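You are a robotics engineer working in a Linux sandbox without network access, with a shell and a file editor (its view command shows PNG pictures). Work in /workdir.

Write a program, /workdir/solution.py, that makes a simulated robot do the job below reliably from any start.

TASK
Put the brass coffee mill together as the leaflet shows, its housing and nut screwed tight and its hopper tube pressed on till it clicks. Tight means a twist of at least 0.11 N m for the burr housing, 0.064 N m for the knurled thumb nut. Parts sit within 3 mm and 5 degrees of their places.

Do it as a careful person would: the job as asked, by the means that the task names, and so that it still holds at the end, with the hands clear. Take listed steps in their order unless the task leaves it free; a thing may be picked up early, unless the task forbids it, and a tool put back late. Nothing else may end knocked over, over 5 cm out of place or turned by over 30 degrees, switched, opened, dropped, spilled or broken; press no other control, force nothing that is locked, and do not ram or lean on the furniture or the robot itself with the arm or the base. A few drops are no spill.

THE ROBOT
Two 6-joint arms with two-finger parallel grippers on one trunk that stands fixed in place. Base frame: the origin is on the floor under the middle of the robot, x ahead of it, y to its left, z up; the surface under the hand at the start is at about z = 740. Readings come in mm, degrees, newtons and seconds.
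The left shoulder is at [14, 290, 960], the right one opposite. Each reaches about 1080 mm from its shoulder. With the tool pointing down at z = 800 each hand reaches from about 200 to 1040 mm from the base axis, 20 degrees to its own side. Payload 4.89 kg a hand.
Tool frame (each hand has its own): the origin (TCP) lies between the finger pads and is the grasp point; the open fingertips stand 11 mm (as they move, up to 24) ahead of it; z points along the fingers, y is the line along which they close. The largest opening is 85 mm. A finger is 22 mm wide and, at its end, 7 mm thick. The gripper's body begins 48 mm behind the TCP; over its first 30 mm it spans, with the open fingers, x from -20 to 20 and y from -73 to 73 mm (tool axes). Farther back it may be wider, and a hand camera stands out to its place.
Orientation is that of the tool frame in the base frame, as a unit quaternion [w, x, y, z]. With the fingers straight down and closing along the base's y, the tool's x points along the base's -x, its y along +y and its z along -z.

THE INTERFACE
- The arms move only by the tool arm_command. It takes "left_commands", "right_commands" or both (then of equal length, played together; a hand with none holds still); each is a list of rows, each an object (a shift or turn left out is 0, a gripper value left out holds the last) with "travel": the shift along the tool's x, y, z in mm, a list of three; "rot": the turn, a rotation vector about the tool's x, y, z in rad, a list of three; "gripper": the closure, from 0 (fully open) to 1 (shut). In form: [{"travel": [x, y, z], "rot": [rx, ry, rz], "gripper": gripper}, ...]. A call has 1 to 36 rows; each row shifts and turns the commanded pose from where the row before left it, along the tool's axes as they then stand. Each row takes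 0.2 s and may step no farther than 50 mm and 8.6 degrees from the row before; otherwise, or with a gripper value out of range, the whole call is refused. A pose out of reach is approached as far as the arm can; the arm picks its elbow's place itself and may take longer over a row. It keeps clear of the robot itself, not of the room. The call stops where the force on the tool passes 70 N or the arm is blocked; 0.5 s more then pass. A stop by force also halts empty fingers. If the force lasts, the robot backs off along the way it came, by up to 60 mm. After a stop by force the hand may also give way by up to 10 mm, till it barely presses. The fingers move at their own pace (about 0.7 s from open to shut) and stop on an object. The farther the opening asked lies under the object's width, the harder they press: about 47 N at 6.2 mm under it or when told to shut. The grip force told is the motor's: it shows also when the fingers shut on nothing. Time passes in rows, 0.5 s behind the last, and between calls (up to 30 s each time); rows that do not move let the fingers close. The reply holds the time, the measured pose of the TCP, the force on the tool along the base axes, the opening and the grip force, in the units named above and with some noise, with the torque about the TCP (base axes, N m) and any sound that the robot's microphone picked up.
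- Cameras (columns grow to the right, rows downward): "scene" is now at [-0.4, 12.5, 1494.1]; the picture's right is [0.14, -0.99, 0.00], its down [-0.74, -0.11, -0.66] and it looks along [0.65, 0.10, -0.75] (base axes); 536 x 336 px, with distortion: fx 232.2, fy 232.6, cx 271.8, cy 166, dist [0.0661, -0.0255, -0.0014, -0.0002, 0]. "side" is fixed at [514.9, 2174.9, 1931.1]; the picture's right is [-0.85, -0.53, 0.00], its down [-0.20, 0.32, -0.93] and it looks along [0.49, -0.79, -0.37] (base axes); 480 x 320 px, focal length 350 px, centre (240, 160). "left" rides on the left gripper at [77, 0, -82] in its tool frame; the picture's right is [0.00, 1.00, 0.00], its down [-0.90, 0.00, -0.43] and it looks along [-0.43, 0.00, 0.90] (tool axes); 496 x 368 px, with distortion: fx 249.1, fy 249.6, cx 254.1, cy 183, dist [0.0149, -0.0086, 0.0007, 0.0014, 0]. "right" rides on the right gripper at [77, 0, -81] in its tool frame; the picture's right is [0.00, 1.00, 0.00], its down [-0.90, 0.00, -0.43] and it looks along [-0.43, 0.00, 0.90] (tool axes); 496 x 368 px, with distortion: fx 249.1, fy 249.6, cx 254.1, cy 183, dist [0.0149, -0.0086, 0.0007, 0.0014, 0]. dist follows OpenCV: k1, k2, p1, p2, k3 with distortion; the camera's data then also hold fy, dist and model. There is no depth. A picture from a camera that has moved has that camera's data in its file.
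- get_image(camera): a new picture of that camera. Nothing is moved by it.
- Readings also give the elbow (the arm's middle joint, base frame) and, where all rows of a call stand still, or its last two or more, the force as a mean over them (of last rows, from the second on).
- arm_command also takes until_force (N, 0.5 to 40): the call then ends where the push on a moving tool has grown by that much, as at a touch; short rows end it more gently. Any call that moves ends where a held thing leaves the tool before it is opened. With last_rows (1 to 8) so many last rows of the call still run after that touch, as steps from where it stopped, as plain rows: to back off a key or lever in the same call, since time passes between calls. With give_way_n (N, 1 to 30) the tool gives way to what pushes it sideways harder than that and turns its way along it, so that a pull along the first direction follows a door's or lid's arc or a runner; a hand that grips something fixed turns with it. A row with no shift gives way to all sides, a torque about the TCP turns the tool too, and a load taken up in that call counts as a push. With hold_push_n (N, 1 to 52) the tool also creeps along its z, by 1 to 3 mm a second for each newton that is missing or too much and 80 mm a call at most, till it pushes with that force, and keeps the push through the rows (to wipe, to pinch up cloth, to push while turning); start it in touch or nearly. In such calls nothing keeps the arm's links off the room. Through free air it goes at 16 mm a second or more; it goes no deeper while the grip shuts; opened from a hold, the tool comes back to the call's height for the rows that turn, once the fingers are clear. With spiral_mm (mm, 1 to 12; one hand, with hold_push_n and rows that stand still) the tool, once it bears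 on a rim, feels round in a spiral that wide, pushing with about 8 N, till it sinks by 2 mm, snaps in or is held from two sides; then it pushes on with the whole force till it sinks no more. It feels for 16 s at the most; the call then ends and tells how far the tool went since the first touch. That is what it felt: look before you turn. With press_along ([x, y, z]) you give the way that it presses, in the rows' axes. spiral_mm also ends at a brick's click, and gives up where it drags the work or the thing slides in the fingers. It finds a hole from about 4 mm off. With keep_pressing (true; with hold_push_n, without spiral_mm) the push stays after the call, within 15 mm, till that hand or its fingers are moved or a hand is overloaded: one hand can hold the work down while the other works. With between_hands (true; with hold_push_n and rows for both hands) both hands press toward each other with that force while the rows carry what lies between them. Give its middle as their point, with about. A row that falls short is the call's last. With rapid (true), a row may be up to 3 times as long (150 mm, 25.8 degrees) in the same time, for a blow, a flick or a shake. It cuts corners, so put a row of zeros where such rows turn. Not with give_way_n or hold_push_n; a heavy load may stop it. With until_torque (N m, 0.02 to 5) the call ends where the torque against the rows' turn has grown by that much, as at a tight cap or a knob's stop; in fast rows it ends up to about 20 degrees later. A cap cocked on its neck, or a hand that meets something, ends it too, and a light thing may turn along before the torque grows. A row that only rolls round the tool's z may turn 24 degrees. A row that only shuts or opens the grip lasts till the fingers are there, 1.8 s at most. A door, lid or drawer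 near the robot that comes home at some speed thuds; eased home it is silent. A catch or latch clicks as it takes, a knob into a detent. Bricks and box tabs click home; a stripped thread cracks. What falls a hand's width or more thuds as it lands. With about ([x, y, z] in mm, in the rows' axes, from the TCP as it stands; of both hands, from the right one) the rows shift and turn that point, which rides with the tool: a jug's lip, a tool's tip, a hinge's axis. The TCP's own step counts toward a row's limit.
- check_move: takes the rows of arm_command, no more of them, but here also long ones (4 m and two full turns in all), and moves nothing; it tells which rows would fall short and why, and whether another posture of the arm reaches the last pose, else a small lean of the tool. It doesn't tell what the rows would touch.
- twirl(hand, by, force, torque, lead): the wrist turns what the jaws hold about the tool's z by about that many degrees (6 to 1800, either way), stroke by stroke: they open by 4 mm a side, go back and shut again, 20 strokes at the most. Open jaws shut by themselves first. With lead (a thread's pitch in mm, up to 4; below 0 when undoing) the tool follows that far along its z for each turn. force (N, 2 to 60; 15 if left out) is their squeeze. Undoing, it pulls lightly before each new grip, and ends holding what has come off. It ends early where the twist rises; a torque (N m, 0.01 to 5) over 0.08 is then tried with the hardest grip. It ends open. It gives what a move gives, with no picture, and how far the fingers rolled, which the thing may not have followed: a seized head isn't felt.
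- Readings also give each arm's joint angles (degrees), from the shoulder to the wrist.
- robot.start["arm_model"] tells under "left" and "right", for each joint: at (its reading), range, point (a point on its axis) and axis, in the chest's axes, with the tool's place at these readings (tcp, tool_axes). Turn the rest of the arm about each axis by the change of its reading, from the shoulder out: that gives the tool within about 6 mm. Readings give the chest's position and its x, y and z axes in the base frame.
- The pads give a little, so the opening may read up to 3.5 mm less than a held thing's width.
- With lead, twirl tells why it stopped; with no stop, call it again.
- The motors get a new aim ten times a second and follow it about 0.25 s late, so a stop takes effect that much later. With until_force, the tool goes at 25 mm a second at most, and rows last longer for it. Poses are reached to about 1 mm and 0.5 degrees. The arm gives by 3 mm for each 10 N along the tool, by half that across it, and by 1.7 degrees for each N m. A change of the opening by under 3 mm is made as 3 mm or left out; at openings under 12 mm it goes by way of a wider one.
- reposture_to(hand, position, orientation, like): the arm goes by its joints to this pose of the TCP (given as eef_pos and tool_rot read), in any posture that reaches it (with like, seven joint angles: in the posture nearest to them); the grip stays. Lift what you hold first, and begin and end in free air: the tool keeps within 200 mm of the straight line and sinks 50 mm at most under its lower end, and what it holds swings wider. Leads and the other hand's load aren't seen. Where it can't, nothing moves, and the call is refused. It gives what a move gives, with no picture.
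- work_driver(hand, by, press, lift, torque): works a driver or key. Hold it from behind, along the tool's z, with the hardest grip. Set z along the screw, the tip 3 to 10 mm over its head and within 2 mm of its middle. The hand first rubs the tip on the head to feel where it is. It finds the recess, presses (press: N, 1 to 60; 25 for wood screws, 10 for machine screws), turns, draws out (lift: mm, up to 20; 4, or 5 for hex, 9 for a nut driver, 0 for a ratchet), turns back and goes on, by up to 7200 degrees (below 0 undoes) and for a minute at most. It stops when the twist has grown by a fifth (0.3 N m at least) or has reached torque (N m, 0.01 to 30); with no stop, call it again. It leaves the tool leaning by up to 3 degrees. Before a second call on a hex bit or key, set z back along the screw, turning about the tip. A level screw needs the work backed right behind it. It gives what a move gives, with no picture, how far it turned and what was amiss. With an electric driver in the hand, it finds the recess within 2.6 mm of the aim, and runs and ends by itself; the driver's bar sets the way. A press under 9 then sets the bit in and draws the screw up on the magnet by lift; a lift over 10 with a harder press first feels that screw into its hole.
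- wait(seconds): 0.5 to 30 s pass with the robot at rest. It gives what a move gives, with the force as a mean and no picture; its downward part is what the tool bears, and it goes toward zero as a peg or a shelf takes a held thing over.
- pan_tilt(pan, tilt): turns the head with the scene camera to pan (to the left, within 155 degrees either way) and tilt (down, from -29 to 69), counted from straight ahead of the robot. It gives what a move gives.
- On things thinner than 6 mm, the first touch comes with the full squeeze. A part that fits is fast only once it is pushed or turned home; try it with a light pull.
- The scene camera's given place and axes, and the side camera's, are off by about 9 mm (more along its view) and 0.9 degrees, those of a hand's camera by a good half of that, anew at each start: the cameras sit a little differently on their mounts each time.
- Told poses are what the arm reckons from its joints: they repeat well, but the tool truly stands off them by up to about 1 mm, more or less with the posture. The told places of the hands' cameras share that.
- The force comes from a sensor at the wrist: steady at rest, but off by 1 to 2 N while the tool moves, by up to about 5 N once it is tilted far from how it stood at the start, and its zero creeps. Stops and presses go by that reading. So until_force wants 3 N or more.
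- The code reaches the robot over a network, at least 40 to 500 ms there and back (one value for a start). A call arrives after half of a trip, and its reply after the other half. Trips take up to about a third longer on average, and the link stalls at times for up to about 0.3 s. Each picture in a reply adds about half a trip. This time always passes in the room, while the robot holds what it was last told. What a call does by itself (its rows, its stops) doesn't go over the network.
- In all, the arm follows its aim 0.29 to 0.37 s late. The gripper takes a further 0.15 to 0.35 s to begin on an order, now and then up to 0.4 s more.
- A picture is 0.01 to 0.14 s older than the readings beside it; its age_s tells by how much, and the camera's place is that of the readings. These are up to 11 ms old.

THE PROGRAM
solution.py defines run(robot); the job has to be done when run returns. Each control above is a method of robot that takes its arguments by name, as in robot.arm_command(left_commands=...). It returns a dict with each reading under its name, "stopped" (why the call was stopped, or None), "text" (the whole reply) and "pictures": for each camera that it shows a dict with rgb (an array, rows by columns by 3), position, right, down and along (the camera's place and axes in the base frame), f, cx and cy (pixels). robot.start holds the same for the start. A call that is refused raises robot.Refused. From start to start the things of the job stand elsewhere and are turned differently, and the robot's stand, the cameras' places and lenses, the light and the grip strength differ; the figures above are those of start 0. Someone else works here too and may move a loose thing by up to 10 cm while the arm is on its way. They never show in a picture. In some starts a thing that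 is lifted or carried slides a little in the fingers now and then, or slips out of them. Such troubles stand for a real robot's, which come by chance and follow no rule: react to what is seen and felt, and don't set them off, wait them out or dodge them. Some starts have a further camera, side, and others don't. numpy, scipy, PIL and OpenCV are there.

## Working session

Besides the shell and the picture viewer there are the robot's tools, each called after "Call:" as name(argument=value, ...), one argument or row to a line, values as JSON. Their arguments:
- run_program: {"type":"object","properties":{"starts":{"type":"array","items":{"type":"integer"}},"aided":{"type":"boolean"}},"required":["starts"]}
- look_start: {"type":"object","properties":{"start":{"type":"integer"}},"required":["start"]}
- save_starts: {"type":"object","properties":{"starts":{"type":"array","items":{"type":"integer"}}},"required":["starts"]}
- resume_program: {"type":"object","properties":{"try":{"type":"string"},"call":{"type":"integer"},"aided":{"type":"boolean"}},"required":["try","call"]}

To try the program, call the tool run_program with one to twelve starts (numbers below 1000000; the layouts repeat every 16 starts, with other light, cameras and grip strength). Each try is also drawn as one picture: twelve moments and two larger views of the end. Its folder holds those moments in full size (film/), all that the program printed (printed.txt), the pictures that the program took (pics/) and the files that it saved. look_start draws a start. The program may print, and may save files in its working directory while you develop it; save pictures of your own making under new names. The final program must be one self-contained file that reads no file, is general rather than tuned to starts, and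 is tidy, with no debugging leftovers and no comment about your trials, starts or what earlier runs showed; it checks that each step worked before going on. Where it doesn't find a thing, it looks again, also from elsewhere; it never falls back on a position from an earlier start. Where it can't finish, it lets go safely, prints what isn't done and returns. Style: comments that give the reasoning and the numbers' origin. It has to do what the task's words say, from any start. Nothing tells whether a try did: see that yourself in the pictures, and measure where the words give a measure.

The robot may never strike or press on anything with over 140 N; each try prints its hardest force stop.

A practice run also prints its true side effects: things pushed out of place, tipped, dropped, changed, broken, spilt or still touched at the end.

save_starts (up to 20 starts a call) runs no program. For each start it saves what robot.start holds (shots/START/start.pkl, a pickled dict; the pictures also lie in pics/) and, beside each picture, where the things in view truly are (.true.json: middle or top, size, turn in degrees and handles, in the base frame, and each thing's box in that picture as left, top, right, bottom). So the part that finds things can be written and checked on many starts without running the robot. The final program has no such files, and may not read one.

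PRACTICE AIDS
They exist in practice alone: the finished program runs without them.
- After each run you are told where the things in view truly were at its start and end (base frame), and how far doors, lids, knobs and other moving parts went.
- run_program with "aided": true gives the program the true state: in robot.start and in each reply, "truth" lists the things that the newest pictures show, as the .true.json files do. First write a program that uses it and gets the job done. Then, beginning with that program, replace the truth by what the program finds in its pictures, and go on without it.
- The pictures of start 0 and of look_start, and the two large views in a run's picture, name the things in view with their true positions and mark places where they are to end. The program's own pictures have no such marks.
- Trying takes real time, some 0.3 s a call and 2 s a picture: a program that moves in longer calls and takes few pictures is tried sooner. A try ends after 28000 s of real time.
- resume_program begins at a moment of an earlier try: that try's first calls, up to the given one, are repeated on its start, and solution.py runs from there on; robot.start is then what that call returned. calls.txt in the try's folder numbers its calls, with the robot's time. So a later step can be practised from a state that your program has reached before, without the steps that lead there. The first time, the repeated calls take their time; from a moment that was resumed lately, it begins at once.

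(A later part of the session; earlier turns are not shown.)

```bash
cd /workdir && cat src/p5*
```

```text
# ---------------------------------------------------------------------- handling loose parts

PLUMB = -40.0    # at this pitch the camera is straight over the pads' lowest corners
YAWS = range(-180, 180, 15)
# The width between the pads, and the height on the part down to which they reach: as low as the
# table and the mill allow, so that a part may slide a little and still be held.
GRIPS = {"cup": (51, 14), "housing": (51, 8), "spindle": (8.8, 72), "ring": (40, 6.5),
         "tube": (51, 42), "lid": (51, 3.5), "crank": (16, 2.5), "nut": (19.5, 2.5)}
# From these places (x, y, yaw of the left hand, mirrored for the right) the cameras cover all
# of the table that the arms reach.
SURVEY = np.array([(600, 430, 0), (800, 430, -80), (780, 100, 0), (600, 60, 0)])
SURVEY_OFFSETS = [(0, 0, 0), (-50, -70, -20), (-90, 60, 20)]
SURVEY_HEIGHT = TABLE + 300
HANDY = np.array([640, 0, TABLE])    # here both arms work at about three quarters of their reach


def grasp(point, yaw, pitch, width):
    """The tool pose that has the lowest parts of the pads on either side of a point."""
    rotation = attitude(yaw, pitch)
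    return pose(point - rotation @ [11 * np.sign(pitch), 0, fingertip(width)], rotation)


def holds(name, frame, pitches, by_knob=False):
    """Tool poses that grip a part as it lies, each with the load that it gives."""
    width, low = (19, 12) if by_knob else GRIPS[name]
    axis = by_knob * KNOB_REACH * X
    yaws = heading(frame[:3, 0]) + np.array([0, 180]) if name == "crank" and not by_knob else YAWS
    point = placed(frame, axis + low * Z)
    if tilt(frame) > 45:
        point = placed(frame, axis + MIDDLE[name][2] * Z) - 14 * Z    # its axis crosses the whole pad
        point[2] = max(point[2], TABLE + 3)
        yaws = heading(frame[:3, 2]) + np.array([0, 180]) if lies(frame) else YAWS
    tools = [grasp(point, yaw, pitch, width) for yaw in yaws for pitch in pitches]
    return [(tool, Load(name, inv(tool) @ frame, width)) for tool in tools]


def end_holds(name, frame, pitches):
    """Holds on the two ends of a lying part, for when it has rolled up against something."""
    width = 14 if name == "crank" else HEIGHT[name]
    point = placed(frame, width / 2 * Z)
    point[2] = max(TABLE + GRIPS[name][0] - 18, TABLE + 3)
    tools = [grasp(point, heading(frame[:3, 2]) + yaw, pitch, width) for yaw in (-90, 90) for pitch in pitches]
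    return [(tool, Load(name, inv(tool) @ frame, width)) for tool in tools if lies(frame) and width < 80]


def righted(frame, load):
    """How a part is turned once the hand that holds it slantwise has swung down and on, by 90 degrees."""
    return turn(90 * unit(np.cross((frame @ inv(load.frame))[:3, 2], -Z))) @ frame[:3, :3]


def useful_holds(name, frame):
    """For an upright part the holds with the camera straight over it, else those that right it."""
    if tilt(frame) < 45:
        return holds(name, frame, [PLUMB])
    return [(tool, load) for tool, load in holds(name, frame, (-45, 35, 45), by_knob=name == "crank")
            if tilt(righted(frame, load)) < tilt(frame) - 45]


def gap(balls, points):
    """The least gap between balls and things that count as solid from their points down."""
    apart = np.hypot(cdist(balls[:, :2], points[:, :2]), np.maximum(balls[:, 2:3] - points[:, 2], 0))
    return (apart - balls[:, 3:]).min(initial=np.inf)


def sweep(start, goal, winding, stride):
    """Poses one row apart from start to goal, with extra whole turns (winding) about the vertical."""
    swing = wrapped(yaw_of(goal) - yaw_of(start)) + winding
    unturned = turned(goal, -swing * Z, goal[:3, 3])
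    angle = np.hypot(swing, norm(turn_of(inv(start) @ unturned)))
    shares = np.linspace(0, 1, int(max(norm(goal[:3, 3] - start[:3, 3]) / stride, angle / 7.8)) + 2)
    poses = [between(start, unturned, share) for share in shares]
    return [turned(frame, share * swing * Z, frame[:3, 3]) for frame, share in zip(poses, shares)]


class Parts(dict):
    """The poses of the things that are in no hand, by name."""

    def __missing__(self, name):
        raise Missing(name, "has not been found yet")


class Bench:
    """Knows where things lie on the table, and moves hands and parts about among them."""

    def __init__(self, robot):
        readings = dict(robot.start)
        self.arms = [Arm(robot, readings, name) for name in ("left", "right")]
        self.parts = Parts()
        self.walls = np.zeros((0, 3))    # tops of what may stand behind the free table
        self.spots = np.zeros((0, 3))    # places well inside the free table
        self.dazzled = set()             # arms whose pictures are washed out
        self.offsets = {arm: cycle(SURVEY_OFFSETS) for arm in self.arms}

    def other(self, arm):
        return self.arms[arm is self.arms[0]]

    # Planning

    def room(self, arm, tool, opening, load=None, touching=()):
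        """The least gap round an arm and its load; fingers and load may touch the named things."""
        balls = arm.balls(tool, opening)
        if balls is None:
            return -np.inf
        bulk = balls[balls[:, 3] > 20]
        if load:
            balls = np.vstack([balls, np.insert(placed(tool @ load.frame, CLOUD[load.name]), 3, 5.0, axis=1)])
        over_table = balls if load else balls[balls[:, 3] > 15]    # empty fingers may go right down
        gaps = [gap(balls, self.walls), (over_table[:, 2] - over_table[:, 3]).min() - TABLE]
        waiting = self.other(arm).balls(self.other(arm).station, self.other(arm).opening)
        if waiting is not None:
            gaps.append((cdist(balls[:, :3], waiting[:, :3]) - balls[:, 3:] - waiting[:, 3]).min())
        for name, frame in self.parts.items():
            gaps.append(gap(bulk if name in touching else balls, placed(frame, CLOUD[name])))
        return min(gaps)

    def merit(self, arm, tools, opening, load=None, touching=()):
        """How well some poses suit an arm, by the room round it and in its joints; 0 if they don't."""
        room, ease = 15, 40
        for tool in tools:
            room = min(room, self.room(arm, tool, opening, load, touching))
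            if room < 4:
                return 0
            joints = arm.posture(tool)[0]
            ease = min(ease, *(joints - JOINT_LOW), *(JOINT_HIGH - joints))
        way = abs(-arm.side * joints[5] - arm.roll) / 100 + norm(tools[0][:3, 3] - arm.aim[:3, 3]) / 200
        return (10 + room + ease / 3 - way) * (0.1 if arm in self.dazzled else 1)

    def travel(self, arm, goal, opening=None):
        """Goes up, across as low as there is room, and down to the goal. A load is not raised to
        a higher goal before it is there, as it would have further to fall."""
        other = self.other(arm)
        if norm(other.aim[:3, 3] - other.station[:3, 3]) > 30:
            self.travel(other, other.station)
        speed = 130 if arm.load else 220
        widest = max(arm.opening, opening or 0)
        low, high = sorted((arm.aim[2, 3], goal[2, 3]))
        under, over = np.arange(low, high, 30), np.arange(high, max(high, 1100) + 1, 30)
        # If the hand cannot turn on the direct way, it turns pointing down, nearer to the shoulder.
        for nearer, height, winding in product((0, 0.1, 0.25), np.r_[under, over] if arm.load else np.r_[over, under],
                                               (0, 360, -360)):
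            inner = ends = [at_height(end, height) if arm.posture(at_height(end, height)) else end
                            for end in (arm.aim, goal)]
            if nearer:
                inner = [pose(end[:3, 3] + nearer * (arm.shoulder - end[:3, 3]) * [1, 1, 0], attitude(yaw_of(end), 0))
                         for end in ends]
            legs = (ends[0], inner[0], 0), (*inner, winding), (inner[1], ends[1], 0)
            path = [tool for leg in legs for tool in sweep(*leg, speed * ROW_TIME)]
            # Start and goal may be tight places; away from them the margin grows to 15 mm.
            margins = np.minimum(2 + cdist(np.array(path)[:, :3, 3], np.array(ends)[:, :3, 3]).min(1) / 4, 15)
            if all(map(arm.posture, path)) and all(self.room(arm, tool, widest, arm.load) > margin
                                                   for tool, margin in zip(path, margins)):
                arm.move(*path, goal, speed=speed, opening=opening, rest=1)
                if arm.stopped or norm(arm.pose[:3, 3] - goal[:3, 3]) > 20:
                    arm.aim = arm.pose
                    raise Trouble(f"the {arm.name} arm was stopped on its way")
                return arm.trim()
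        raise Trouble(f"there is no free way for the {arm.name} arm")

    def park(self):
        """Takes both arms home, first the one that is at work while the other waits."""
        waiting, working = sorted(self.arms, key=lambda arm: norm(arm.aim[:3, 3] - arm.station[:3, 3]))
        waiting.station = waiting.aim
        for arm in working, waiting:
            self.travel(arm, arm.home)
            arm.station = arm.home

    # Looking

    def overview(self, arm, places):
        views = []
        for x, y, yaw in places:
            tool = pose([x, y, SURVEY_HEIGHT], attitude(yaw, 0))
            if self.room(arm, tool, FULL_OPENING) > 14:
                self.travel(arm, tool, None if arm.load else FULL_OPENING)
                views.append(arm.look())
        return views

    def survey(self, arm):
        """Pictures of the arm's half of the table, taken from other places each time."""
        return self.overview(arm, (SURVEY + next(self.offsets[arm])) * [1, arm.side, arm.side])

    def side_views(self, point, count, distances=(210,)):
        """Up to so many pictures of a point from the side, from headings that lie well apart."""
        tools = [pose(point, attitude(yaw, 40)) @ pose(-CAMERA - distance * SIGHT)
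                 for distance in distances for yaw in YAWS]
        rated = [(self.merit(arm, [tool], FULL_OPENING), arm, tool) for arm in self.arms if not arm.load for tool in tools]
        views = []
        for merit, arm, tool in sorted(rated, key=first, reverse=True):
            if merit and len(views) < count and all(abs(tool[:3, 1] @ view.tool[:3, 1]) < 0.75 for view in views):
                with suppress(Trouble):
                    self.travel(arm, tool, FULL_OPENING)
                    views.append(arm.look())
        if not views:
            raise Trouble("no hand can get a look from the side")
        return views

    def explore(self):
        """Looks over the whole table: finds the parts, corrects the cameras and maps the free space."""
        self.park()
        views = {arm: self.survey(arm) for arm in self.arms}
        glare = {arm: np.mean([view.rgb.min(2) > 250 for view in views[arm]]) for arm in self.arms}
        self.dazzled = {arm for arm in self.arms if glare[arm] > max(0.04, glare[self.other(arm)])}
        for arm in self.arms:
            calibrate_roughly(views[arm])
        clear = [view for arm in self.arms if arm not in self.dazzled for view in views[arm]]
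        self.parts = Parts(detect(clear, [*SEAT, "block"], {}))
        for arm in self.arms:
            calibrate(views[arm], self.parts)
        self.walls, self.spots = map_table(clear)
        for name in SEAT:
            if name not in self.parts:
                self.find(name, HANDY)

    def find(self, name, near):
        """Looks for a thing round a place, then all over the table."""
        names = [name, "block"] if name == "spindle" else [name]
        known = {other: frame for other, frame in self.parts.items() if other not in names}
        arms = sorted(self.arms, key=lambda arm: (arm in self.dazzled, bool(arm.load), norm(arm.pose[:3, 3] - near)))
        # The clear part of the picture is centred some 30 mm beyond the hand; 790 is its reach up there.
        shoulder = arms[0].shoulder
        way = (near - 30 * X - shoulder) * [1, 1, 0]
        x, y, _ = shoulder + way * min(1, 790 / norm(way))
        views = self.overview(arms[0], [(x, y - 40, 0), (x - 40, y + 40, 0)])
        for arm in [None] + arms:
            views += self.survey(arm) if arm else []
            found = detect(views, names, known, fallen=True)
            if name in found:    # whether that is it, and how it lies, is only sure from nearby
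                corners = placed(found[name], CORNERS[name])
                top = np.append(placed(found[name], MIDDLE[name])[:2], corners[:, 2].max())
                found = detect(views + self.side_views(top, 2), names, known, fallen=True, near=top)
            if name in found:
                return self.parts.update(found)
        raise Trouble(f"the {name} is nowhere to be seen")

    def hiding(self, name):
        """The things that may hide some of the named one."""
        return [(SHAPES[other], frame) for other, frame in self.parts.items() if other != name] + [
            (SHAPES[arm.load.name], arm.held) for arm in self.arms if arm.load and arm.load.name != name]

    def spot(self, view, name, reach):
        """Measures a thing where it is expected."""
        frame = self.parts[name]
        # Standing on its pin, the spindle may lean by 3 degrees.
        leans = grid(X, Y, 3, 1.5) if name == "spindle" and tilt(frame) < 45 else [np.zeros(3)]
        guesses = [turned(frame, lean, frame[:3, 3]) for lean in leans]
        frame, support = locate(view, SHAPES[name], guesses, reach, ON_TABLE, self.hiding(name))
        if support < SEEN:
            raise Missing(name, "is not where it was")
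        self.parts[name] = frame

    # Taking and putting down

    def hover(self, tool, load):
        """The pose over a hold from which the fingertips (up to 27 mm below the TCP) clear the part."""
        top = placed(tool @ load.frame, CORNERS[load.name])[:, 2].max()
        return at_height(tool, top + 47)

    def ranked(self, choices, touching=()):
        """The possible ones among some holds, the best first, as (arm, load)."""
        rated = [(self.merit(arm, [tool, self.hover(tool, load)], load.width + 28, None, touching), arm, load)
                 for arm in self.arms for tool, load in choices]
        return [(arm, load) for merit, arm, load in sorted(rated, key=first, reverse=True) if merit]

    def reach_for(self, arm, load):
        """Brings the open fingers round a part. It is measured from above, and once more between
        the fingers, since it may be moved up to the last moment."""
        def tool():
            return self.parts[load.name] @ inv(load.frame)

        self.travel(arm, self.hover(tool(), load), load.width + 28)
        self.spot(arm.look(), load.name, 12)
        arm.move(self.hover(tool(), load))
        free = arm.move(tool(), speed=25, until_force=6)
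        self.spot(arm.look(), load.name, 4)
        if not free:
            raise Trouble(f"the fingers met something on their way to the {load.name}")
        if norm(tool()[:3, 3] - arm.pose[:3, 3]) > 1:
            arm.move(tool())

    def take(self, arm, load):
        self.reach_for(arm, load)
        arm.jaws(0)
        frame = inv(arm.pose) @ self.parts.pop(load.name)
        frame[1, 3] = load.frame[1, 3]    # the jaws centre what they close on
        arm.load = load._replace(frame=frame)
        arm.check_load()
        arm.rise(25, speed=60)

    def free_spots(self, name):
        """Places with room for a hand all round."""
        spots = self.spots
        for other, frame in self.parts.items():
            if other != name:    # what stands tall has to clear the hand's camera as well
                margin = 115 if placed(frame, CORNERS[other])[:, 2].max() > TABLE + 100 else 62
                spots = spots[cdist(spots[:, :2], placed(frame, CLOUD[other])[:, :2]).min(1) > margin]
        return spots

    def resting_tool(self, arm, load, rotation, near):
        """A tool pose that sets the load down on a free spot near a place, turned like that but at
        a heading that lets the work go on."""
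        rotation = levelled(rotation) if tilt(rotation) < 45 else rotation
        spots = sorted(self.free_spots(load.name), key=lambda spot: norm(spot - near))
        for spot in spots[:300:15] + spots[300:1500:80]:
            frames = [resting(load.name, turn(yaw * Z) @ rotation, spot) for yaw in YAWS]
            rated = [(self.merit(arm, [tool, self.hover(tool, load)], load.width + 16, None, [load.name]), tool)
                     for tool in frames @ inv(load.frame)]
            for merit, tool in sorted(rated, key=first, reverse=True):
                if merit and self.ranked(useful_holds(load.name, tool @ load.frame), [load.name]):
                    return tool
        return None

    def put_down(self, arm, tool):
        name = arm.load.name
        self.travel(arm, shifted(tool, 40 * Z))    # it may have slid that far down in the fingers
        if arm.rise(-50, speed=15, until_force=4):
            self.spots = self.spots[norm(self.spots - arm.held[:3, 3], axis=1) > 60]
            raise Trouble(f"there is no table under the {name}")
        self.parts[name] = resting(name, (tool @ arm.load.frame)[:3, :3], placed(arm.held, MIDDLE[name]))
        arm.release(arm.load.width)
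        self.spot(arm.look(), name, 8)

    def unload(self, arm):
        """Puts down what a hand holds: upright, but the spindle on its side."""
        name, rotations = arm.load.name, [np.eye(3), arm.held[:3, :3]]
        if name == "spindle":
            rotations = [max((attitude(0, pitch) @ arm.load.frame[:3, :3] for pitch in (-45, 45)), key=tilt)]
        for rotation in rotations:
            tool = self.resting_tool(arm, arm.load, rotation, arm.held[:3, 3])
            if tool is not None:
                return self.put_down(arm, tool)
        raise Trouble(f"there is no room to put the {name} down")

    def leave(self):
        """Empties the hands and takes them clear of the work."""
        for arm in self.arms:
            with suppress(Trouble):
                if arm.load:
                    self.unload(arm)
        try:
            self.park()
        except Trouble:
            for arm in self.arms:
                arm.rise(80, speed=25, until_force=10)

    def shift(self, name):
        """Moves a part to a handy spot. One that is not upright gets a quarter turn towards that,
        if a hand can come at it from the right side where it lies."""
        frame, pitches = self.parts[name], (-40, -20, 0, 20, 40)
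        plans = [(arm, load, righted(frame, load)) for arm, load in self.ranked(useful_holds(name, frame))
                 if tilt(frame) > 45]
        for choices in holds(name, frame, pitches, by_knob=name == "crank"), end_holds(name, frame, pitches):
            plans += [(arm, load, frame[:3, :3]) for arm, load in self.ranked(choices)]
        # A lying part is taken only a short way, as it would roll off if it fell while on the move.
        middle = placed(frame, MIDDLE[name])
        near = middle + 50 * unit(HANDY - middle) if lies(frame) else HANDY
        for arm, load, rotation in plans:
            tool = self.resting_tool(arm, load, rotation, near)
            if tool is not None:
                self.take(arm, load)
                self.put_down(arm, tool)
                return
        raise Trouble(f"no hand can take the {name} where it lies")
```

```bash
cd /workdir && cat src/p6*
```

```text
# ------------------------------------------------------------------------------ the assembly

# Till they are fastened, housing and nut rest on their threads, and the tube on its catch.
REST = {**SEAT, "housing": 40.5, "tube": 62.5, "nut": 171.5}
# The narrow places that each part passes on its way down: what it has to be centred on, the
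# height on the part of the opening that meets it, and the heights of the part's underside where
# they meet and where it is through. Ring and lid slide the last bit by themselves.
# A push of 4 N does not tip a part in the fingers; the spindle needs more, so that the funnel of
# its bush can shift the mill under it.
Passage = namedtuple("Passage", "guide level edge past push", defaults=[4])
PASSAGES = {
    "housing": [Passage("body", 0, 45, 40.5)],
    "spindle": [Passage("body", 0, 52, 39, 10)],
    "ring": [Passage("tip", 0, 175, 150), Passage("body", 0, 69, 65)],
    "tube": [Passage("tip", 60, 116, 85), Passage("body", 0, 69, 62.5)],
    "lid": [Passage("tip", 15, 160, 141), Passage("body", 0, 136, 133)],
    "crank": [Passage("tip", 0, 175, 169), Passage("square", 0, 162, 151)],
    "nut": [Passage("tip", 0, 175, 171.5)],
}
# Where to try next when a part lands on an edge: places (most of them across the closing line,
# as that is how a part slides), or turns for the crank's square.
SIDESTEPS = np.vstack([np.zeros(3), circle(0.8, 0, 6), circle(1.7, 0, 2), circle(2.6, 0, 2)])
SQUARE_TURNS = [0] + [sign * angle for angle in range(5, 46, 5) for sign in (1, -1)]
# How far a part in the fingers is searched for: slid down (mm) and tipped (degrees). Seen along its
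# axis, only a wide part shows its height, and only a long one its tilt.
SLIPS = {"housing": (21, 0), "spindle": (56, 24), "ring": (14, 0), "tube": (28, 9), "lid": (14, 0),
         "crank": (0, 0), "nut": (0, 0)}
KNOB_ANGLE = 16    # between the crank and the middle of two shut fingers that touch its knob
STROKE = 320.0    # of the wrist's 350 degrees


class Assembly(Bench):
    def __init__(self, robot):
        super().__init__(robot)
        self.mill = "cup"    # the name of the shape that the mill's body has so far
        self.square = 0j     # the votes on how the spindle's square is turned, as four times the angle
        self.remedies = cycle([self.straighten, self.bring])    # for a part that sits askew

    @property
    def riders(self):
        """The parts on the mill that are still kept track of by themselves."""
        return [name for name, frame in self.parts.items() if placed(frame, CORNERS[name])[:, 2].min() > TABLE + 25]

    @property
    def on_mill(self):
        return [self.mill] + self.riders

    @property
    def axis(self):
        """The foot of the mill's axis."""
        return np.append(self.parts[self.mill][:2, 3], TABLE)

    # Recovering

    def persist(self, step, *arguments):
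        """Runs a step, and after a trouble runs it again from how things then are."""
        troubles = []
        while len(troubles) < 9:
            try:
                if troubles:
                    print(f"Trying again: {troubles[-1]}.")
                    self.recover(troubles[-1], list(map(str, troubles)).count(str(troubles[-1])) > 1)
                return step(*arguments)
            except Trouble as trouble:
                troubles.append(trouble)
        raise troubles[-1]

    def recover(self, trouble, recurring):
        near = max(self.arms, key=lambda arm: norm(arm.aim[:3, 3] - arm.home[:3, 3])).pose[:3, 3]
        for arm in self.arms:
            if not arm.load:
                arm.release(arm.opening)
        if any(arm.station is not arm.home for arm in self.arms):
            self.park()
        if not isinstance(trouble, Missing):
            for arm in self.arms:    # a fresh grip; that is a last resort for the spindle, which cannot stand
                if arm.load and (recurring or arm.load.name != "spindle"):
                    self.unload(arm)
        elif trouble.name not in self.riders:    # set_on looks after those
            self.find(trouble.name, near)
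            self.centre_riders()

    def centre_riders(self):
        for name in self.riders:
            self.parts[name] = shifted(self.parts[name], (self.axis - self.parts[name][:3, 3]) * [1, 1, 0])

    # Measuring

    def spot_mill(self, view):
        self.parts[self.mill] = pose(self.axis)
        self.spot(view, self.mill, 10)
        self.centre_riders()
        return self.axis

    def spot_spindle(self, view):
        """Measures how the spindle leans in its bush, till the tube's hub steadies it, and how its
        square is turned. That is faint in one picture, but stays the same, so all close ones vote."""
        if "spindle" not in self.riders:
            return
        frame, others = self.parts["spindle"], self.hiding("spindle")
        reach = 2 if HEIGHT[self.mill] > SEAT["lid"] else 8
        end, support = locate(view, SHAPES["spindle"][2:], [frame], reach, (3, 3, 0, 0, 0, 0), others)
        if support < SEEN:
            return
        foot, tip = self.axis + SEAT["spindle"] * Z, placed(end, HEIGHT["spindle"] * Z)
        if norm(view.pose[:3, 3] - tip) < 150:
            self.square *= 0.8
            for yaw in np.arange(0, 90, 7.5):
                frame = pose(foot, leaning(tip - foot) @ turn(yaw * Z))
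                flats = Contour(view, SHAPES["spindle"][1:2], frame, others + [(SHAPES["spindle"], frame)])
                self.square += flats.support()[0] * np.exp(4j * np.radians(yaw))
        self.parts["spindle"] = pose(foot, leaning(tip - foot) @ turn(np.angle(self.square, deg=True) / 4 * Z))

    def spot_load(self, arm, views):
        """Measures the part in the fingers, where it can slide, and tip about the closing line."""
        name, across = arm.load.name, arm.pose[:3, 1]
        slide, tip = SLIPS[name]
        ahead, up = np.cross(across, Z), bool(slide) * Z
        play = np.block([[np.array([2 * ahead, 0.5 * across, up]), np.zeros((3, 3))], [np.zeros(3), across]])
        fingers = [(finger_shape(arm.opening), arm.pose)]
        guesses = [turned(shifted(arm.held, -drop * Z), angle * across, arm.pose[:3, 3])
                   for drop in range(0, slide + 1, 7) for angle in np.unique(np.linspace(-tip, tip, 13))]
        frame, support = locate(views[0], SHAPES[name], guesses, 5, play, fingers, axes=(ahead, up))
        sunk = arm.held[2, 3] - frame[2, 3]
        if support < SEEN or (sunk > 8 and name != "spindle"):
            raise Trouble(f"the {name} has moved in the fingers")
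        if len(views) > 1:
            frame = refine([Contour(view, SHAPES[name], frame, fingers) for view in views], frame, (2, 2, 1, 1, 1, 0))
        elif sunk < 1.5:    # that is within the error of a single picture
            frame = shifted(frame, sunk * Z)
        arm.load = arm.load._replace(frame=inv(arm.pose) @ frame)

    def views_of_load(self, arm):
        """Pictures that show the part in the fingers beside the mill. The spindle's top hides its
        pin from the hand that holds it, so the other hand looks; its best view of a tilt comes first."""
        if arm.load.name != "spindle":
            return [arm.look()]
        arm.station = arm.aim
        views = self.side_views((self.axis + placed(arm.held, HEIGHT["spindle"] * Z)) / 2, 3, (250, 300))
        self.travel(self.other(arm), self.other(arm).home)
        arm.station = arm.home
        arm.check_load()
        return sorted(views, key=lambda view: abs(view.tool[:3, 1] @ arm.aim[:3, 1])) + [arm.look()]

    def sits(self, name, height):
        """Whether a look from the side shows a part on the mill to be down at that height."""
        view, = self.side_views(self.axis + (height + HEIGHT[name] / 2 - 10) * Z, 1)
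        self.spot_mill(view)
        frame = at_height(self.parts[name], TABLE + height)
        lifts = np.arange(SEAT[name] - height - 3, 15, 0.5)
        # The first two solids leave out the crank's knob, which sags.
        support = Contour(view, SHAPES[name][:2], frame, self.hiding(name)).support(np.outer(lifts, Z))
        lift = lifts[support.argmax()] if support.max() > SEEN else np.nan
        slack = 6 if name == "spindle" else 2.5    # the spindle's lean looks like a lift
        self.parts[name] = shifted(frame, lift * Z) if abs(lift) > slack else frame
        return lift <= slack

    # Setting a part on the mill

    def approach(self, arm, load):
        """The best tool pose beside the mill, from which the camera sees it past the load; None
        if the arm cannot set the load on from any side."""
        crank = load.name == "crank"
        best = 0, None
        for yaw in heading(self.parts["spindle"][:3, 0]) + np.arange(0, 360, 90) if crank else YAWS:
            seated = pose(self.axis, turn(yaw * Z)) @ inv(load.frame)
            way = [shifted(seated, height * Z) for height in (SEAT[load.name], self.top() - TABLE + 40)]
            way += [turned(way[0], angle * Z, self.axis) for angle in (-15, 15) if crank]
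            # The crank's own arm would hide a mill that is straight behind it.
            aside = shifted(seated, 75 * direction(yaw_of(seated) + 35 * crank) + max(SEAT[load.name], 80) * Z)
            merit = min(self.merit(arm, way, load.width + 16, None, self.on_mill + [load.name]),
                        self.merit(arm, [aside, shifted(aside, 80 * Z)], load.width + 16, load, [load.name]))
            if load.name == "spindle":    # the hand had best lean to its own side, away from the one that looks
                merit *= 2 + arm.side * direction(yaw_of(seated))[1]
            best = max(best, (merit, aside), key=first)
        return best[1]

    def top(self):
        return max(placed(self.parts[name], CORNERS[name])[:, 2].max() for name in self.on_mill)

    def fetch(self, name):
        """Takes a part with the camera straight over it, if need be after moving or righting it.
        The spindle cannot be stood on the table, so it is righted in the hand."""
        for _ in range(4):
            frame = self.parts[name]
            if tilt(frame) < 45 or name == "spindle":
                for arm, load in self.ranked(useful_holds(name, frame), self.on_mill if name in self.riders else ()):
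                    if self.approach(arm, load) is not None:
                        self.take(arm, load)
                        return arm
            self.shift(name)
        raise Trouble(f"the {name} cannot be brought upright into a hand")

    def guide(self, passage):
        """The point that a passage is centred on."""
        return self.axis if passage.guide == "body" else placed(self.parts["spindle"], HEIGHT["spindle"] * Z)

    def feed(self, arm, passage, rotation):
        """Lowers the held part through a passage. Where it lands on an edge, it is lifted and its
        lower end swung a little aside; its upper end, which the camera saw, stays."""
        lever = max(HEIGHT[arm.load.name] - passage.level, 25)
        before = passage.edge + 5
        through = min(passage.past + 5, passage.edge - 1.5)    # allows for an unseen slide in the fingers
        trials = product(SIDESTEPS[:1], SQUARE_TURNS) if passage.guide == "square" else product(SIDESTEPS, [0])
        for step, angle in trials:
            step = turn(yaw_of(arm.aim) * Z) @ step
            place = self.guide(passage) + step
            swing = turn(np.degrees(np.cross(step, Z)) / lever + angle * Z)
            start = pose([*place[:2], TABLE + before], swing @ rotation) @ inv(arm.load.frame)
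            if arm.posture(start):
                if arm.move(at_height(start, arm.aim[2, 3]), start, speed=25, until_force=6):
                    arm.centre(placed(arm.load.frame, passage.level * Z), place)
                    arm.rise(passage.past - before - 2.5, speed=10, until_force=passage.push)
                height = arm.held[2, 3] - TABLE
                if height < through:
                    return
                before = max(before, height + 3)
                arm.rise(before - height, speed=40)
        raise Trouble(f"the {arm.load.name} does not go in")

    def bring(self, name):
        """Brings a part to the mill, lowers it into place and lets go."""
        arm = next((arm for arm in self.arms if arm.load), None) or self.fetch(name)
        aside = self.approach(arm, arm.load)
        if aside is None:
            raise Trouble(f"the {arm.name} arm cannot bring the {name} to the mill")
        self.travel(arm, aside)
        # Part and mill are measured in the same pictures, so what is left of the camera's error drops out.
        views = self.views_of_load(arm)
        for view, axis in [(view, self.spot_mill(view)) for view in views]:
            view.told = shifted(view.told, self.axis - axis)
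        self.spot_load(arm, views)
        self.spot_spindle(views[0])
        rotation = levelled(arm.held)
        if name == "crank":
            rotation = turn(wrapped(heading(self.parts["spindle"][:3, 0]) - heading(rotation[:, 0]), 90) * Z) @ rotation
        # If it slips out from here on, it may well land on the mill; the next look tells.
        with suppress(Missing):
            self.travel(arm, pose([*self.guide(PASSAGES[name][0])[:2], self.top() + 10], rotation) @ inv(arm.load.frame))
            if "spindle" in self.riders:    # its tip now shows through the part
                view = arm.look()
                self.spot_load(arm, [view])
                self.spot_spindle(view)
            for passage in PASSAGES[name]:
                self.feed(arm, passage, rotation)
            rotation = levelled(arm.held)
        self.let_go(arm, name, rotation)

    def let_go(self, arm, name, rotation):
        arm.release(GRIPS[name][0])
        self.parts[name] = pose(self.axis + REST[name] * Z, rotation)
        view = arm.look()
        self.spot(view, name, 8)
        self.spot_spindle(view)

    def straighten(self, name):
        """Pinches a cocked part from two sides in turn. That levels and centres it, so that it drops."""
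        frame = pose(self.axis + PASSAGES[name][-1].past * Z, levelled(self.parts[name]))
        closing = np.zeros(3)
        for arm, load in self.ranked(holds(name, frame, [PLUMB]), self.on_mill):
            tool = frame @ inv(load.frame)
            if abs(tool[:3, 1] @ closing) < 0.3:
                self.travel(arm, shifted(tool, 45 * Z), load.width + 28)
                if arm.move(tool, speed=25, until_force=6):
                    arm.jaws(load.width - 3)
                self.let_go(arm, name, frame[:3, :3])
                if closing.any():
                    return
                closing = tool[:3, 1]

    def set_on(self, name):
        """Sees to it that a part rests on the mill as it should."""
        if name not in self.riders:
            self.bring(name)
        if not self.sits(name, REST[name]):
            with suppress(Trouble):
                self.find(name, self.axis)    # it may have fallen off
            if name in self.riders:
                next(self.remedies)(name)
            raise Trouble(f"the {name} did not sit right")

    def join(self, name):
        """From now on a seated part counts as one with the mill's body."""
        del self.parts[name]
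        self.parts["mill up to the " + name] = self.parts.pop(self.mill)
        self.mill = "mill up to the " + name

    def fit_loosely(self, name):
        self.set_on(name)
        self.join(name)

    # Fastening

    def overhead(self, name, width, low):
        """The arm that best reaches a part on the mill from straight above, and its hold there."""
        self.parts[name] = frame = pose(self.parts[name][:3, 3])
        tools = [grasp(placed(frame, low * Z), yaw, 0, width) for yaw in YAWS]
        ranked = self.ranked([(tool, Load(name, inv(tool) @ frame, width)) for tool in tools], self.on_mill)
        if not ranked:
            raise Trouble(f"no hand reaches the {name} from above")
        return ranked[0]

    def screw(self, arm, load, lead, squeeze, pushes, torque):
        """Turns a part clockwise, one stroke for each push, till it twice refuses at that torque."""
        lowest, height = TABLE + SEAT[load.name] + inv(load.frame)[2, 3], arm.aim[2, 3]
        for push in pushes:
            # The hand follows the part down, but must not grip what is underneath.
            height = max(lowest, min(height, arm.aim[2, 3]) if push else 0)
            arm.move(at_height(arm.aim, height))
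            arm.spin(-STROKE / 2 - arm.roll, rest=2)
            arm.trim()
            zero = arm.force
            arm.jaws(load.width - squeeze)
            arm.bear(push, zero)
            tight = not arm.spin(STROKE - 40, lead, until_torque=torque)
            if tight:
                arm.bear(push, zero)
                tight = not arm.spin(45, roll_speed=10, until_torque=torque)
            arm.release(load.width)
            if tight:
                return
        raise Trouble(f"the {load.name} does not come tight")

    def check_home(self, name):
        if not self.sits(name, SEAT[name]):
            raise Trouble(f"the {name} is not down on its seat")

    def fit_housing(self):
        """The fingertips grip the spigot and bear on the shoulder under it. The push holds the cup
        still by its friction on the table, some 0.011 N m per N."""
        self.set_on("housing")
        arm, load = self.overhead("housing", 45, 26.5)
        self.reach_for(arm, load)
        self.screw(arm, load, 2.0, 8, (12, 22, 22, 28, 34, 40), 0.16)
        self.check_home("housing")
        self.join("housing")

    def fit_tube(self):
        """Presses on the rim with both fingertips, harder and harder, till the catch clicks."""
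        self.set_on("tube")
        arm, load = self.overhead("tube", 42, HEIGHT["tube"] + 3)
        self.travel(arm, shifted(self.parts["tube"] @ inv(load.frame), 20 * Z), load.width)
        self.spot(arm.look(), "tube", 6)
        arm.move(self.parts["tube"] @ inv(load.frame), rest=2)
        zero = arm.force
        for push in range(12, 61, 8):
            arm.bear(push, zero)
            clicked = any("snap" in each.heard for each in self.arms)
            if clicked:
                break
        arm.ease()
        arm.rise(15)
        if not clicked:
            raise Trouble("the tube does not click")
        self.check_home("tube")
        self.join("tube")

    def crank_stop(self, helper):
        """A pose for the helper's shut fingers just ahead of the knob, so that the spindle cannot
        turn along with the nut."""
        best = 0, None
        for ahead, pitch in product(range(25, 330, 10), (70, 60)):
            bearing = heading(self.parts["crank"][:3, 0]) - ahead
            tool = grasp(self.axis + (KNOB_REACH - 8) * direction(bearing) + (SEAT["crank"] + 4) * Z, bearing + 180, pitch, 0)
            merit = self.merit(helper, [tool, shifted(tool, 60 * Z)], 0, None, ["crank"])
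            best = max(best, (merit * (1 - ahead / 1000), tool), key=first)
        if best[1] is None:
            raise Trouble("the second hand cannot get at the crank")
        return best[1]

    def centre_crank(self, arm, load, helper):
        """Tightening leaves the crank 5 degrees askew, at the end of its play on the square. While
        one hand holds the nut, the other closes round the knob where that belongs."""
        fork = turned(helper.aim, (KNOB_ANGLE - 5) * Z, self.axis)
        if self.merit(helper, [fork, shifted(fork, 45 * Z)], 45, None, ["crank"]):
            arm.jaws(load.width - 2.5)
            helper.rise(45)
            helper.move(shifted(fork, 45 * Z), opening=45)
            if helper.move(fork, speed=25, until_force=5):
                helper.jaws(20)    # the knob is 19 thick
                helper.jaws(45)
            arm.release(load.width)

    def fit_nut(self):
        self.set_on("nut")
        arm, load = self.overhead("nut", 19, 4)
        helper = self.other(arm)
        arm.station = self.parts["nut"] @ inv(load.frame)
        post = self.crank_stop(helper)
        arm.station = arm.home
        self.travel(helper, shifted(post, 45 * Z), 0)
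        if not helper.move(post, speed=25, until_force=5):
            raise Trouble("the fingers met something on their way to the crank")
        helper.station = post
        self.reach_for(arm, load)
        # The crank will come round till its knob meets the fingers.
        self.parts["crank"] = pose(self.parts["crank"][:3, 3], turn((yaw_of(post) + 180 + KNOB_ANGLE) * Z))
        # Once the thread has taken, it draws the nut down by itself.
        self.screw(arm, load, 1.0, 2.5, [5, 5] + [0] * 12, 0.11)
        self.centre_crank(arm, load, helper)
        self.park()
        self.check_home("nut")

    def site_cup(self):
        """The mill is built where both hands reach it and have room."""
        while tilt(self.parts["cup"]) > 45:
            self.shift("cup")
        if stretch(self.axis) > 830 or cdist([self.axis], self.free_spots("cup")).min() > 8:
            self.shift("cup")

    def steps(self):
        return [("find the parts", self.explore),
                ("stand the cup within reach", self.site_cup),
                ("screw the burr housing into the cup", self.fit_housing),
                ("put the spindle in", self.set_on, "spindle"),
                ("put the ring burr in", self.fit_loosely, "ring"),
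                ("press the hopper tube on", self.fit_tube),
                ("put the lid on", self.fit_loosely, "lid"),
                ("put the crank on", self.set_on, "crank"),
                ("screw the thumb nut on", self.fit_nut)]


def run(robot):
    assembly = Assembly(robot)
    steps = assembly.steps()
    try:
        while steps:
            assembly.persist(*steps[0][1:])
            print("Done:", steps.pop(0)[0])
    except Trouble as trouble:
        print(f"Stopped: {trouble}. Not done: {', '.join(map(first, steps))}.")
    assembly.leave()
```

```bash
cd /workdir && cat dev/harness.py dev/off.py dev/sec.sh dev/sits.sh dev/st.py dev/sv.py; ls runs | tail -30
```

```text
# ======== dev harness (never in the final program)
import pickle as _pk, time as _tm, traceback as _tb, sys as _sys
np.set_printoptions(precision=2, suppress=True, linewidth=200)
_S = {'n': 0, 'calls': 0, 't': 0, 'truth': {}, 'log': None}
_NM = {'mill cup':'cup','burr housing':'housing','burr spindle':'spindle','ring burr':'ring','hopper tube':'tube','domed lid':'lid','mill crank':'crank','knurled thumb nut':'nut','spindle block':'block'}
def _log(*a):
    _S['log'].write(' '.join(map(str, a)) + '\n'); _S['log'].flush()
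_print = print
def print(*a):
    _log('##', f"t={_S['t']:.0f}", *a)
    if not str(a[0]).startswith('Done'): _print(f"t={_S['t']:.0f}", *a)
def _P(T): return f"{T[:3,3]} tilt {turn_of(leaning(T[:3,2]))[:2]} hd {heading(T[:3,0]):.1f}"
def _who():
    f = _sys._getframe(2); out = []
    while f and len(out) < 3:
        if f.f_code.co_name not in ('move', 'rise', 'w', '<listcomp>', 'persist'): out.append(f.f_code.co_name)
        f = f.f_back
    return '<'.join(out[:2])
_call = Arm.call
def _c(self, control, **a):
    rows = a.get(self.name + '_commands', []); drop = False
    if CHAOS and self.load and _who().startswith('travel') and len(rows) > 5 and self.load.name in CHAOS:
        rng = _S.setdefault('rng', np.random.default_rng(int(self.readings['t'] * 1000))); done = _S.setdefault('dropped', set())
        if self.load.name not in done and rng.random() < CHAOS[self.load.name]:
            done.add(self.load.name); k = int(rng.integers(0, len(rows) - 4)); del rows[k + 5:]; drop = True
            rows[k]['gripper'] = max(0, 1 - (self.load.width + 22) / 85.2); _log('## chaos', self.load.name)
    _call(self, control, **a)
    if drop: self.stopped = 'left the (chaos)'; self.aim = self.pose
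    pass; r = self.readings; _S['t'] = r['t']; _S['calls'] += 1
    rows = a.get(self.name + '_commands', [])
    T = self.pose
    _log(f"c{_S['calls']} t={r['t']:.1f} {self.name[0]} {_who()} n={len(rows)} p={T[:3,3]} daim={(self.aim-T)[:3,3].round(1)} yaw={yaw_of(T):.1f} q7={self.roll:.0f} w={self.opening} g={r[self.name+'_gripper_force']} F={self.force} Tz={r[self.name+'_torque'][2]}",
         ('STOP ' + str(self.stopped)[:70]) if self.stopped else '', ('HEARD ' + str(r.get('heard'))) if r.get('heard') else '')
Arm.call = _c
def _look(self):
    r = self.robot.get_image(camera=self.name); p = dict(r['pictures'][self.name]); _S['n'] += 1; _S['calls'] += 1
    v = View(p, self.mount, self.pose, self.opening)
    p['rgb'] = cv2.imencode('.png', np.asarray(p['rgb']))[1]
    who = _who(); job = _S['job']
    _pk.dump({'pic': p, 'arm': self.name, 'tool': self.pose, 'opening': self.opening, 'truth': r.get('truth'), 'mount': self.mount.copy(),
              'parts': dict(job.parts), 'load': self.load and tuple(self.load), 'mill': job.mill}, open(f"v{_S['n']:03d}_{who.split('<')[0]}.pkl", 'wb'))
    tr = [f"{_NM[t['name']]} {t['centre'][:2]} z{t['foot_top_z'][0]:.0f} y{t['yaw']:.0f} t{t['tilt']}" for t in r.get('truth') or []
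          if t['name'] in _NM and norm(np.array(t['centre'][:2]) - self.pose[:2, 3]) < 100]
    _log(f"v{_S['n']:03d} {who}", '; '.join(tr).replace('.0', ''), f"sq={np.angle(job.square, deg=True) / 4:.0f}")
    for t in r.get('truth') or []:
        if self.load and _NM.get(t['name']) == self.load.name:
            _log('   inhand', self.load.name, np.array(t['centre']) - placed(self.held, MIDDLE[self.load.name]), 'tilt', t['tilt'])
    return v
Arm.look = _look
_locate = locate
def locate(view, shape, guesses, *a, **k):
    T, s = _locate(view, shape, guesses, *a, **k)
    who = _who()
    if 'detect' not in who:
        name = next((n for n in SHAPES if SHAPES[n] is shape), '?')
        _log(f"   fit {who} {name} s={s:.2f} {_P(T)} moved {(T - guesses[0])[:3,3]}")
    return T, s
_centre = Arm.centre
def w(self, point, place):
    _centre(self, point, place); _log('   miss', (place - placed(self.pose, point))[:2], 'lean', turn_of(leaning(self.held[:3,2]))[:2])
Arm.centre = w
_sits = Assembly.sits; _support = Contour.support
def w(self, *a): _S['sup'] = _support(self, *a); return _S['sup']
Contour.support = w
def w(self, name, h):
    r = _sits(self, name, h); s = _S['sup']; _log('   sits', name, r, f'lift {SEAT[name] - h - 3 + s.argmax() / 2} s={s.max():.2f} min {s.min():.2f}'); return r
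Assembly.sits = w
_detect = detect
def detect(*a, **k):
    F = _detect(*a, **k)
    for n, T in F.items(): _log('   detect', n, _P(T))
    return F
_init = Assembly.__init__
def _i(self, robot): _init(self, robot); _S['job'] = self
Assembly.__init__ = _i
_steps = Assembly.steps
Assembly.steps = lambda self: _steps(self)[:STEPS]
_run = run
def run(robot):
    _S['log'] = open('log.txt', 'w'); t0 = _tm.process_time()
    try: _run(robot)
    except Exception: print(_tb.format_exc()[-900:])
    for t in robot.get_image(camera='scene').get('truth') or []:
        if t['name'] in _NM: _log('final', _NM[t['name']], t['centre'], t['yaw'], t['tilt'])
    for a in _S['job'].arms: _log('mount', a.name, a.mount[:3, 3], turn_of(a.mount))
    print(f"end cpu {_tm.process_time()-t0:.0f} calls {_S['calls']}")
# offline helpers: exec the sources, load pickled views
import glob, pickle, sys, os
for _f in sorted(glob.glob('/workdir/src/p*.py')): exec(compile(open(_f).read(), _f, 'exec'))
np.set_printoptions(precision=2, suppress=True, linewidth=170)
NAMES={'mill cup':'cup','burr housing':'housing','burr spindle':'spindle','ring burr':'ring','hopper tube':'tube','domed lid':'lid','mill crank':'crank','knurled thumb nut':'nut','spindle block':'block'}
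HT={'cup':45,'housing':33,'spindle':136,'ring':24,'tube':75,'lid':21,'crank':32,'nut':13,'block':19}
def true_pose(t):
    n=NAMES[t['name']]; R=turn(t['yaw']*Z); c=np.array(t['centre'],float)
    if t['tilt']>45 or n=='tube' and t['foot_top_z'][1]-t['foot_top_z'][0]<60: R=R@turn(90*Y); return pose(c-R[:,2]*HT[n]/2,R)
    c[2]=t['foot_top_z'][0]
    if n=='crank': c-=35.3*R[:,0]
    return pose(c,R)
def load(f,mounts=None):
    d=pickle.load(open(f,'rb')); p=dict(d['pic'])
    if p['rgb'].ndim!=3: p['rgb']=cv2.imdecode(p['rgb'],1)
    m=d.get('mount',np.eye(4)) if mounts is None else mounts[d['arm']]
    v=View(p,m,d['tool'],d['opening']); v.arm=d['arm']; v.file=f; v.d=d; v.opening=d['opening']
    v.truth={NAMES[t['name']]:true_pose(t) for t in d.get('truth') or [] if t['name'] in NAMES}
    return v
def tile(v,contours,half=None,size=420,label='',centre=None,gaps=True):
    px=np.vstack([c.pixels for c in contours]); c=(px.min(0)+px.max(0))/2 if centre is None else np.array(centre,float)
    half=half or (px.max(0)-px.min(0)).max()/2+8; s=size/(2*half)
    A=np.array([[-s,0,size/2+s*c[0]],[0,-s,size/2+s*c[1]]])
    im=cv2.warpAffine((255*(v.rgb[...,::-1]/255)**.8).astype(np.uint8),A,(size,size),flags=cv2.INTER_CUBIC)
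    for k,cn in enumerate(contours):
        for p in cn.pixels@A[:,:2].T+A[:,2]: cv2.circle(im,tuple(np.round(p*16).astype(int).tolist()),14,[(255,0,0),(255,0,255),(0,0,255),(255,255,0)][k%4],-1,cv2.LINE_AA,4)
    cv2.putText(im,label,(3,13),0,.45,(0,255,255),1,cv2.LINE_AA); return im
def sheet(ims,cols,out='/tmp/m.png'):
    H=max(i.shape[0] for i in ims); W=max(i.shape[1] for i in ims); M=np.zeros((-(-len(ims)//cols)*H,cols*W,3),np.uint8)
    for k,im in enumerate(ims): M[k//cols*H:k//cols*H+im.shape[0],k%cols*W:k%cols*W+im.shape[1]]=im
    cv2.imwrite(out,M)
#!/bin/bash
# sec.sh dir from to keep-part line-regex width
awk "/$2/{f=1} f{print} f&&/$3/{exit}" /workdir/runs/$1/log.txt | grep -E "$5" | python3 -c "
import sys,re
for l in sys.stdin:
    l=re.sub(r' +',' ',l.rstrip()); l=re.sub(r' daim=\[[^]]*\]| q7=\S*| Tz=\S*|stopped in |\((left|right) hand\): |<[a-z_<>]+| hd \S*| moved .*| sq=.*','',l)
    l=re.sub(r'(\d\.\d)\d',r'\1',l); l=l.replace('[ ','[').replace('. ',' ').replace('.]',']').replace(' ]',']').replace('mill up to the ','M-')
    l=re.sub(r'STOP (row \d+)?.*(force|torque|left the|leaves|block).*?( HEARD.*)?$',r'STOP \2\3',l)
    if l[0]=='v': l=' '.join(l.split()[:2])+' '+' '.join(re.findall(r'(?:$4) \[[^;]*',l))
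    print(l[:${6:-110}])
"
for d in /workdir/runs/$1; do echo -n "${d##*start}: "; grep -hE "   sits|## chaos" $d/log.txt | awk '/chaos/{printf "*%s| ",substr($3,1,3);next}{printf "%s%s %s %s| ", substr($2,1,1), ($3=="True"?"":"!"), $5, substr($6,4)}' | sed 's/\.0 / /g'; echo; done
# st.py cols size run start:name:k ... : crops of the k-th sits picture of a part
exec(open('/workdir/dev/off.py').read())
ims=[]
for a in sys.argv[4:]:
    s,name,ks=a.split(':'); d=f'/workdir/runs/{sys.argv[3]}_start{s}'; L=[]
    for l in open(d+'/log.txt'):
        if l[0]=='v': last=l[:4]
        if l.startswith('   sits '+name): L.append((last,l.split()[4:6]))
    for k in ks.split(','):
        n,r=L[int(k)]; v=load(glob.glob(f'{d}/{n}_*')[0]); p=np.r_[v.d['parts'][v.d['mill']][:2,3],740+REST[name]+HEIGHT[name]/2-5]
        class E: pixels=np.array([[-99,-99.]])
        h={'spindle':80,'tube':70,'nut':35,'crank':60}.get(name,45)
        ims.append(tile(v,[E],h*250/norm(v.pose[:3,3]-p),int(sys.argv[2]),f'{s} {n} {" ".join(r)}',v.project(p)))
sheet(ims,int(sys.argv[1]))
# sv.py cols size dir:num ... : whole pictures (rotated as is) with believed contours
exec(open('/workdir/dev/off.py').read())
ims=[]
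for a in sys.argv[3:]:
    d,ns=a.split(':')
    for n in ns.split(','):
        v=load(glob.glob(f'/workdir/runs/{d}/v{int(n):03d}_*')[0])
        im=(255*(v.rgb[...,::-1]/255)**.8).astype(np.uint8); s=float(sys.argv[2])
        im=cv2.resize(im[::-1,::-1],None,fx=s,fy=s,interpolation=cv2.INTER_CUBIC); cv2.putText(im,f'{d} {n}',(3,13),0,.45,(0,255,255),1); ims.append(im)
sheet(ims,int(sys.argv[1]))
032_start3
032_start30
032_start4
032_start6
032_start7
033_start10
033_start11
033_start12
033_start15
033_start2
033_start3
033_start30
033_start4
033_start5
033_start6
033_start8
033_start9
034_start100
034_start101
034_start102
034_start103
034_start104
034_start105
034_start107
034_start109
034_start96
034_start97
034_start98
034_start99
tmp
```

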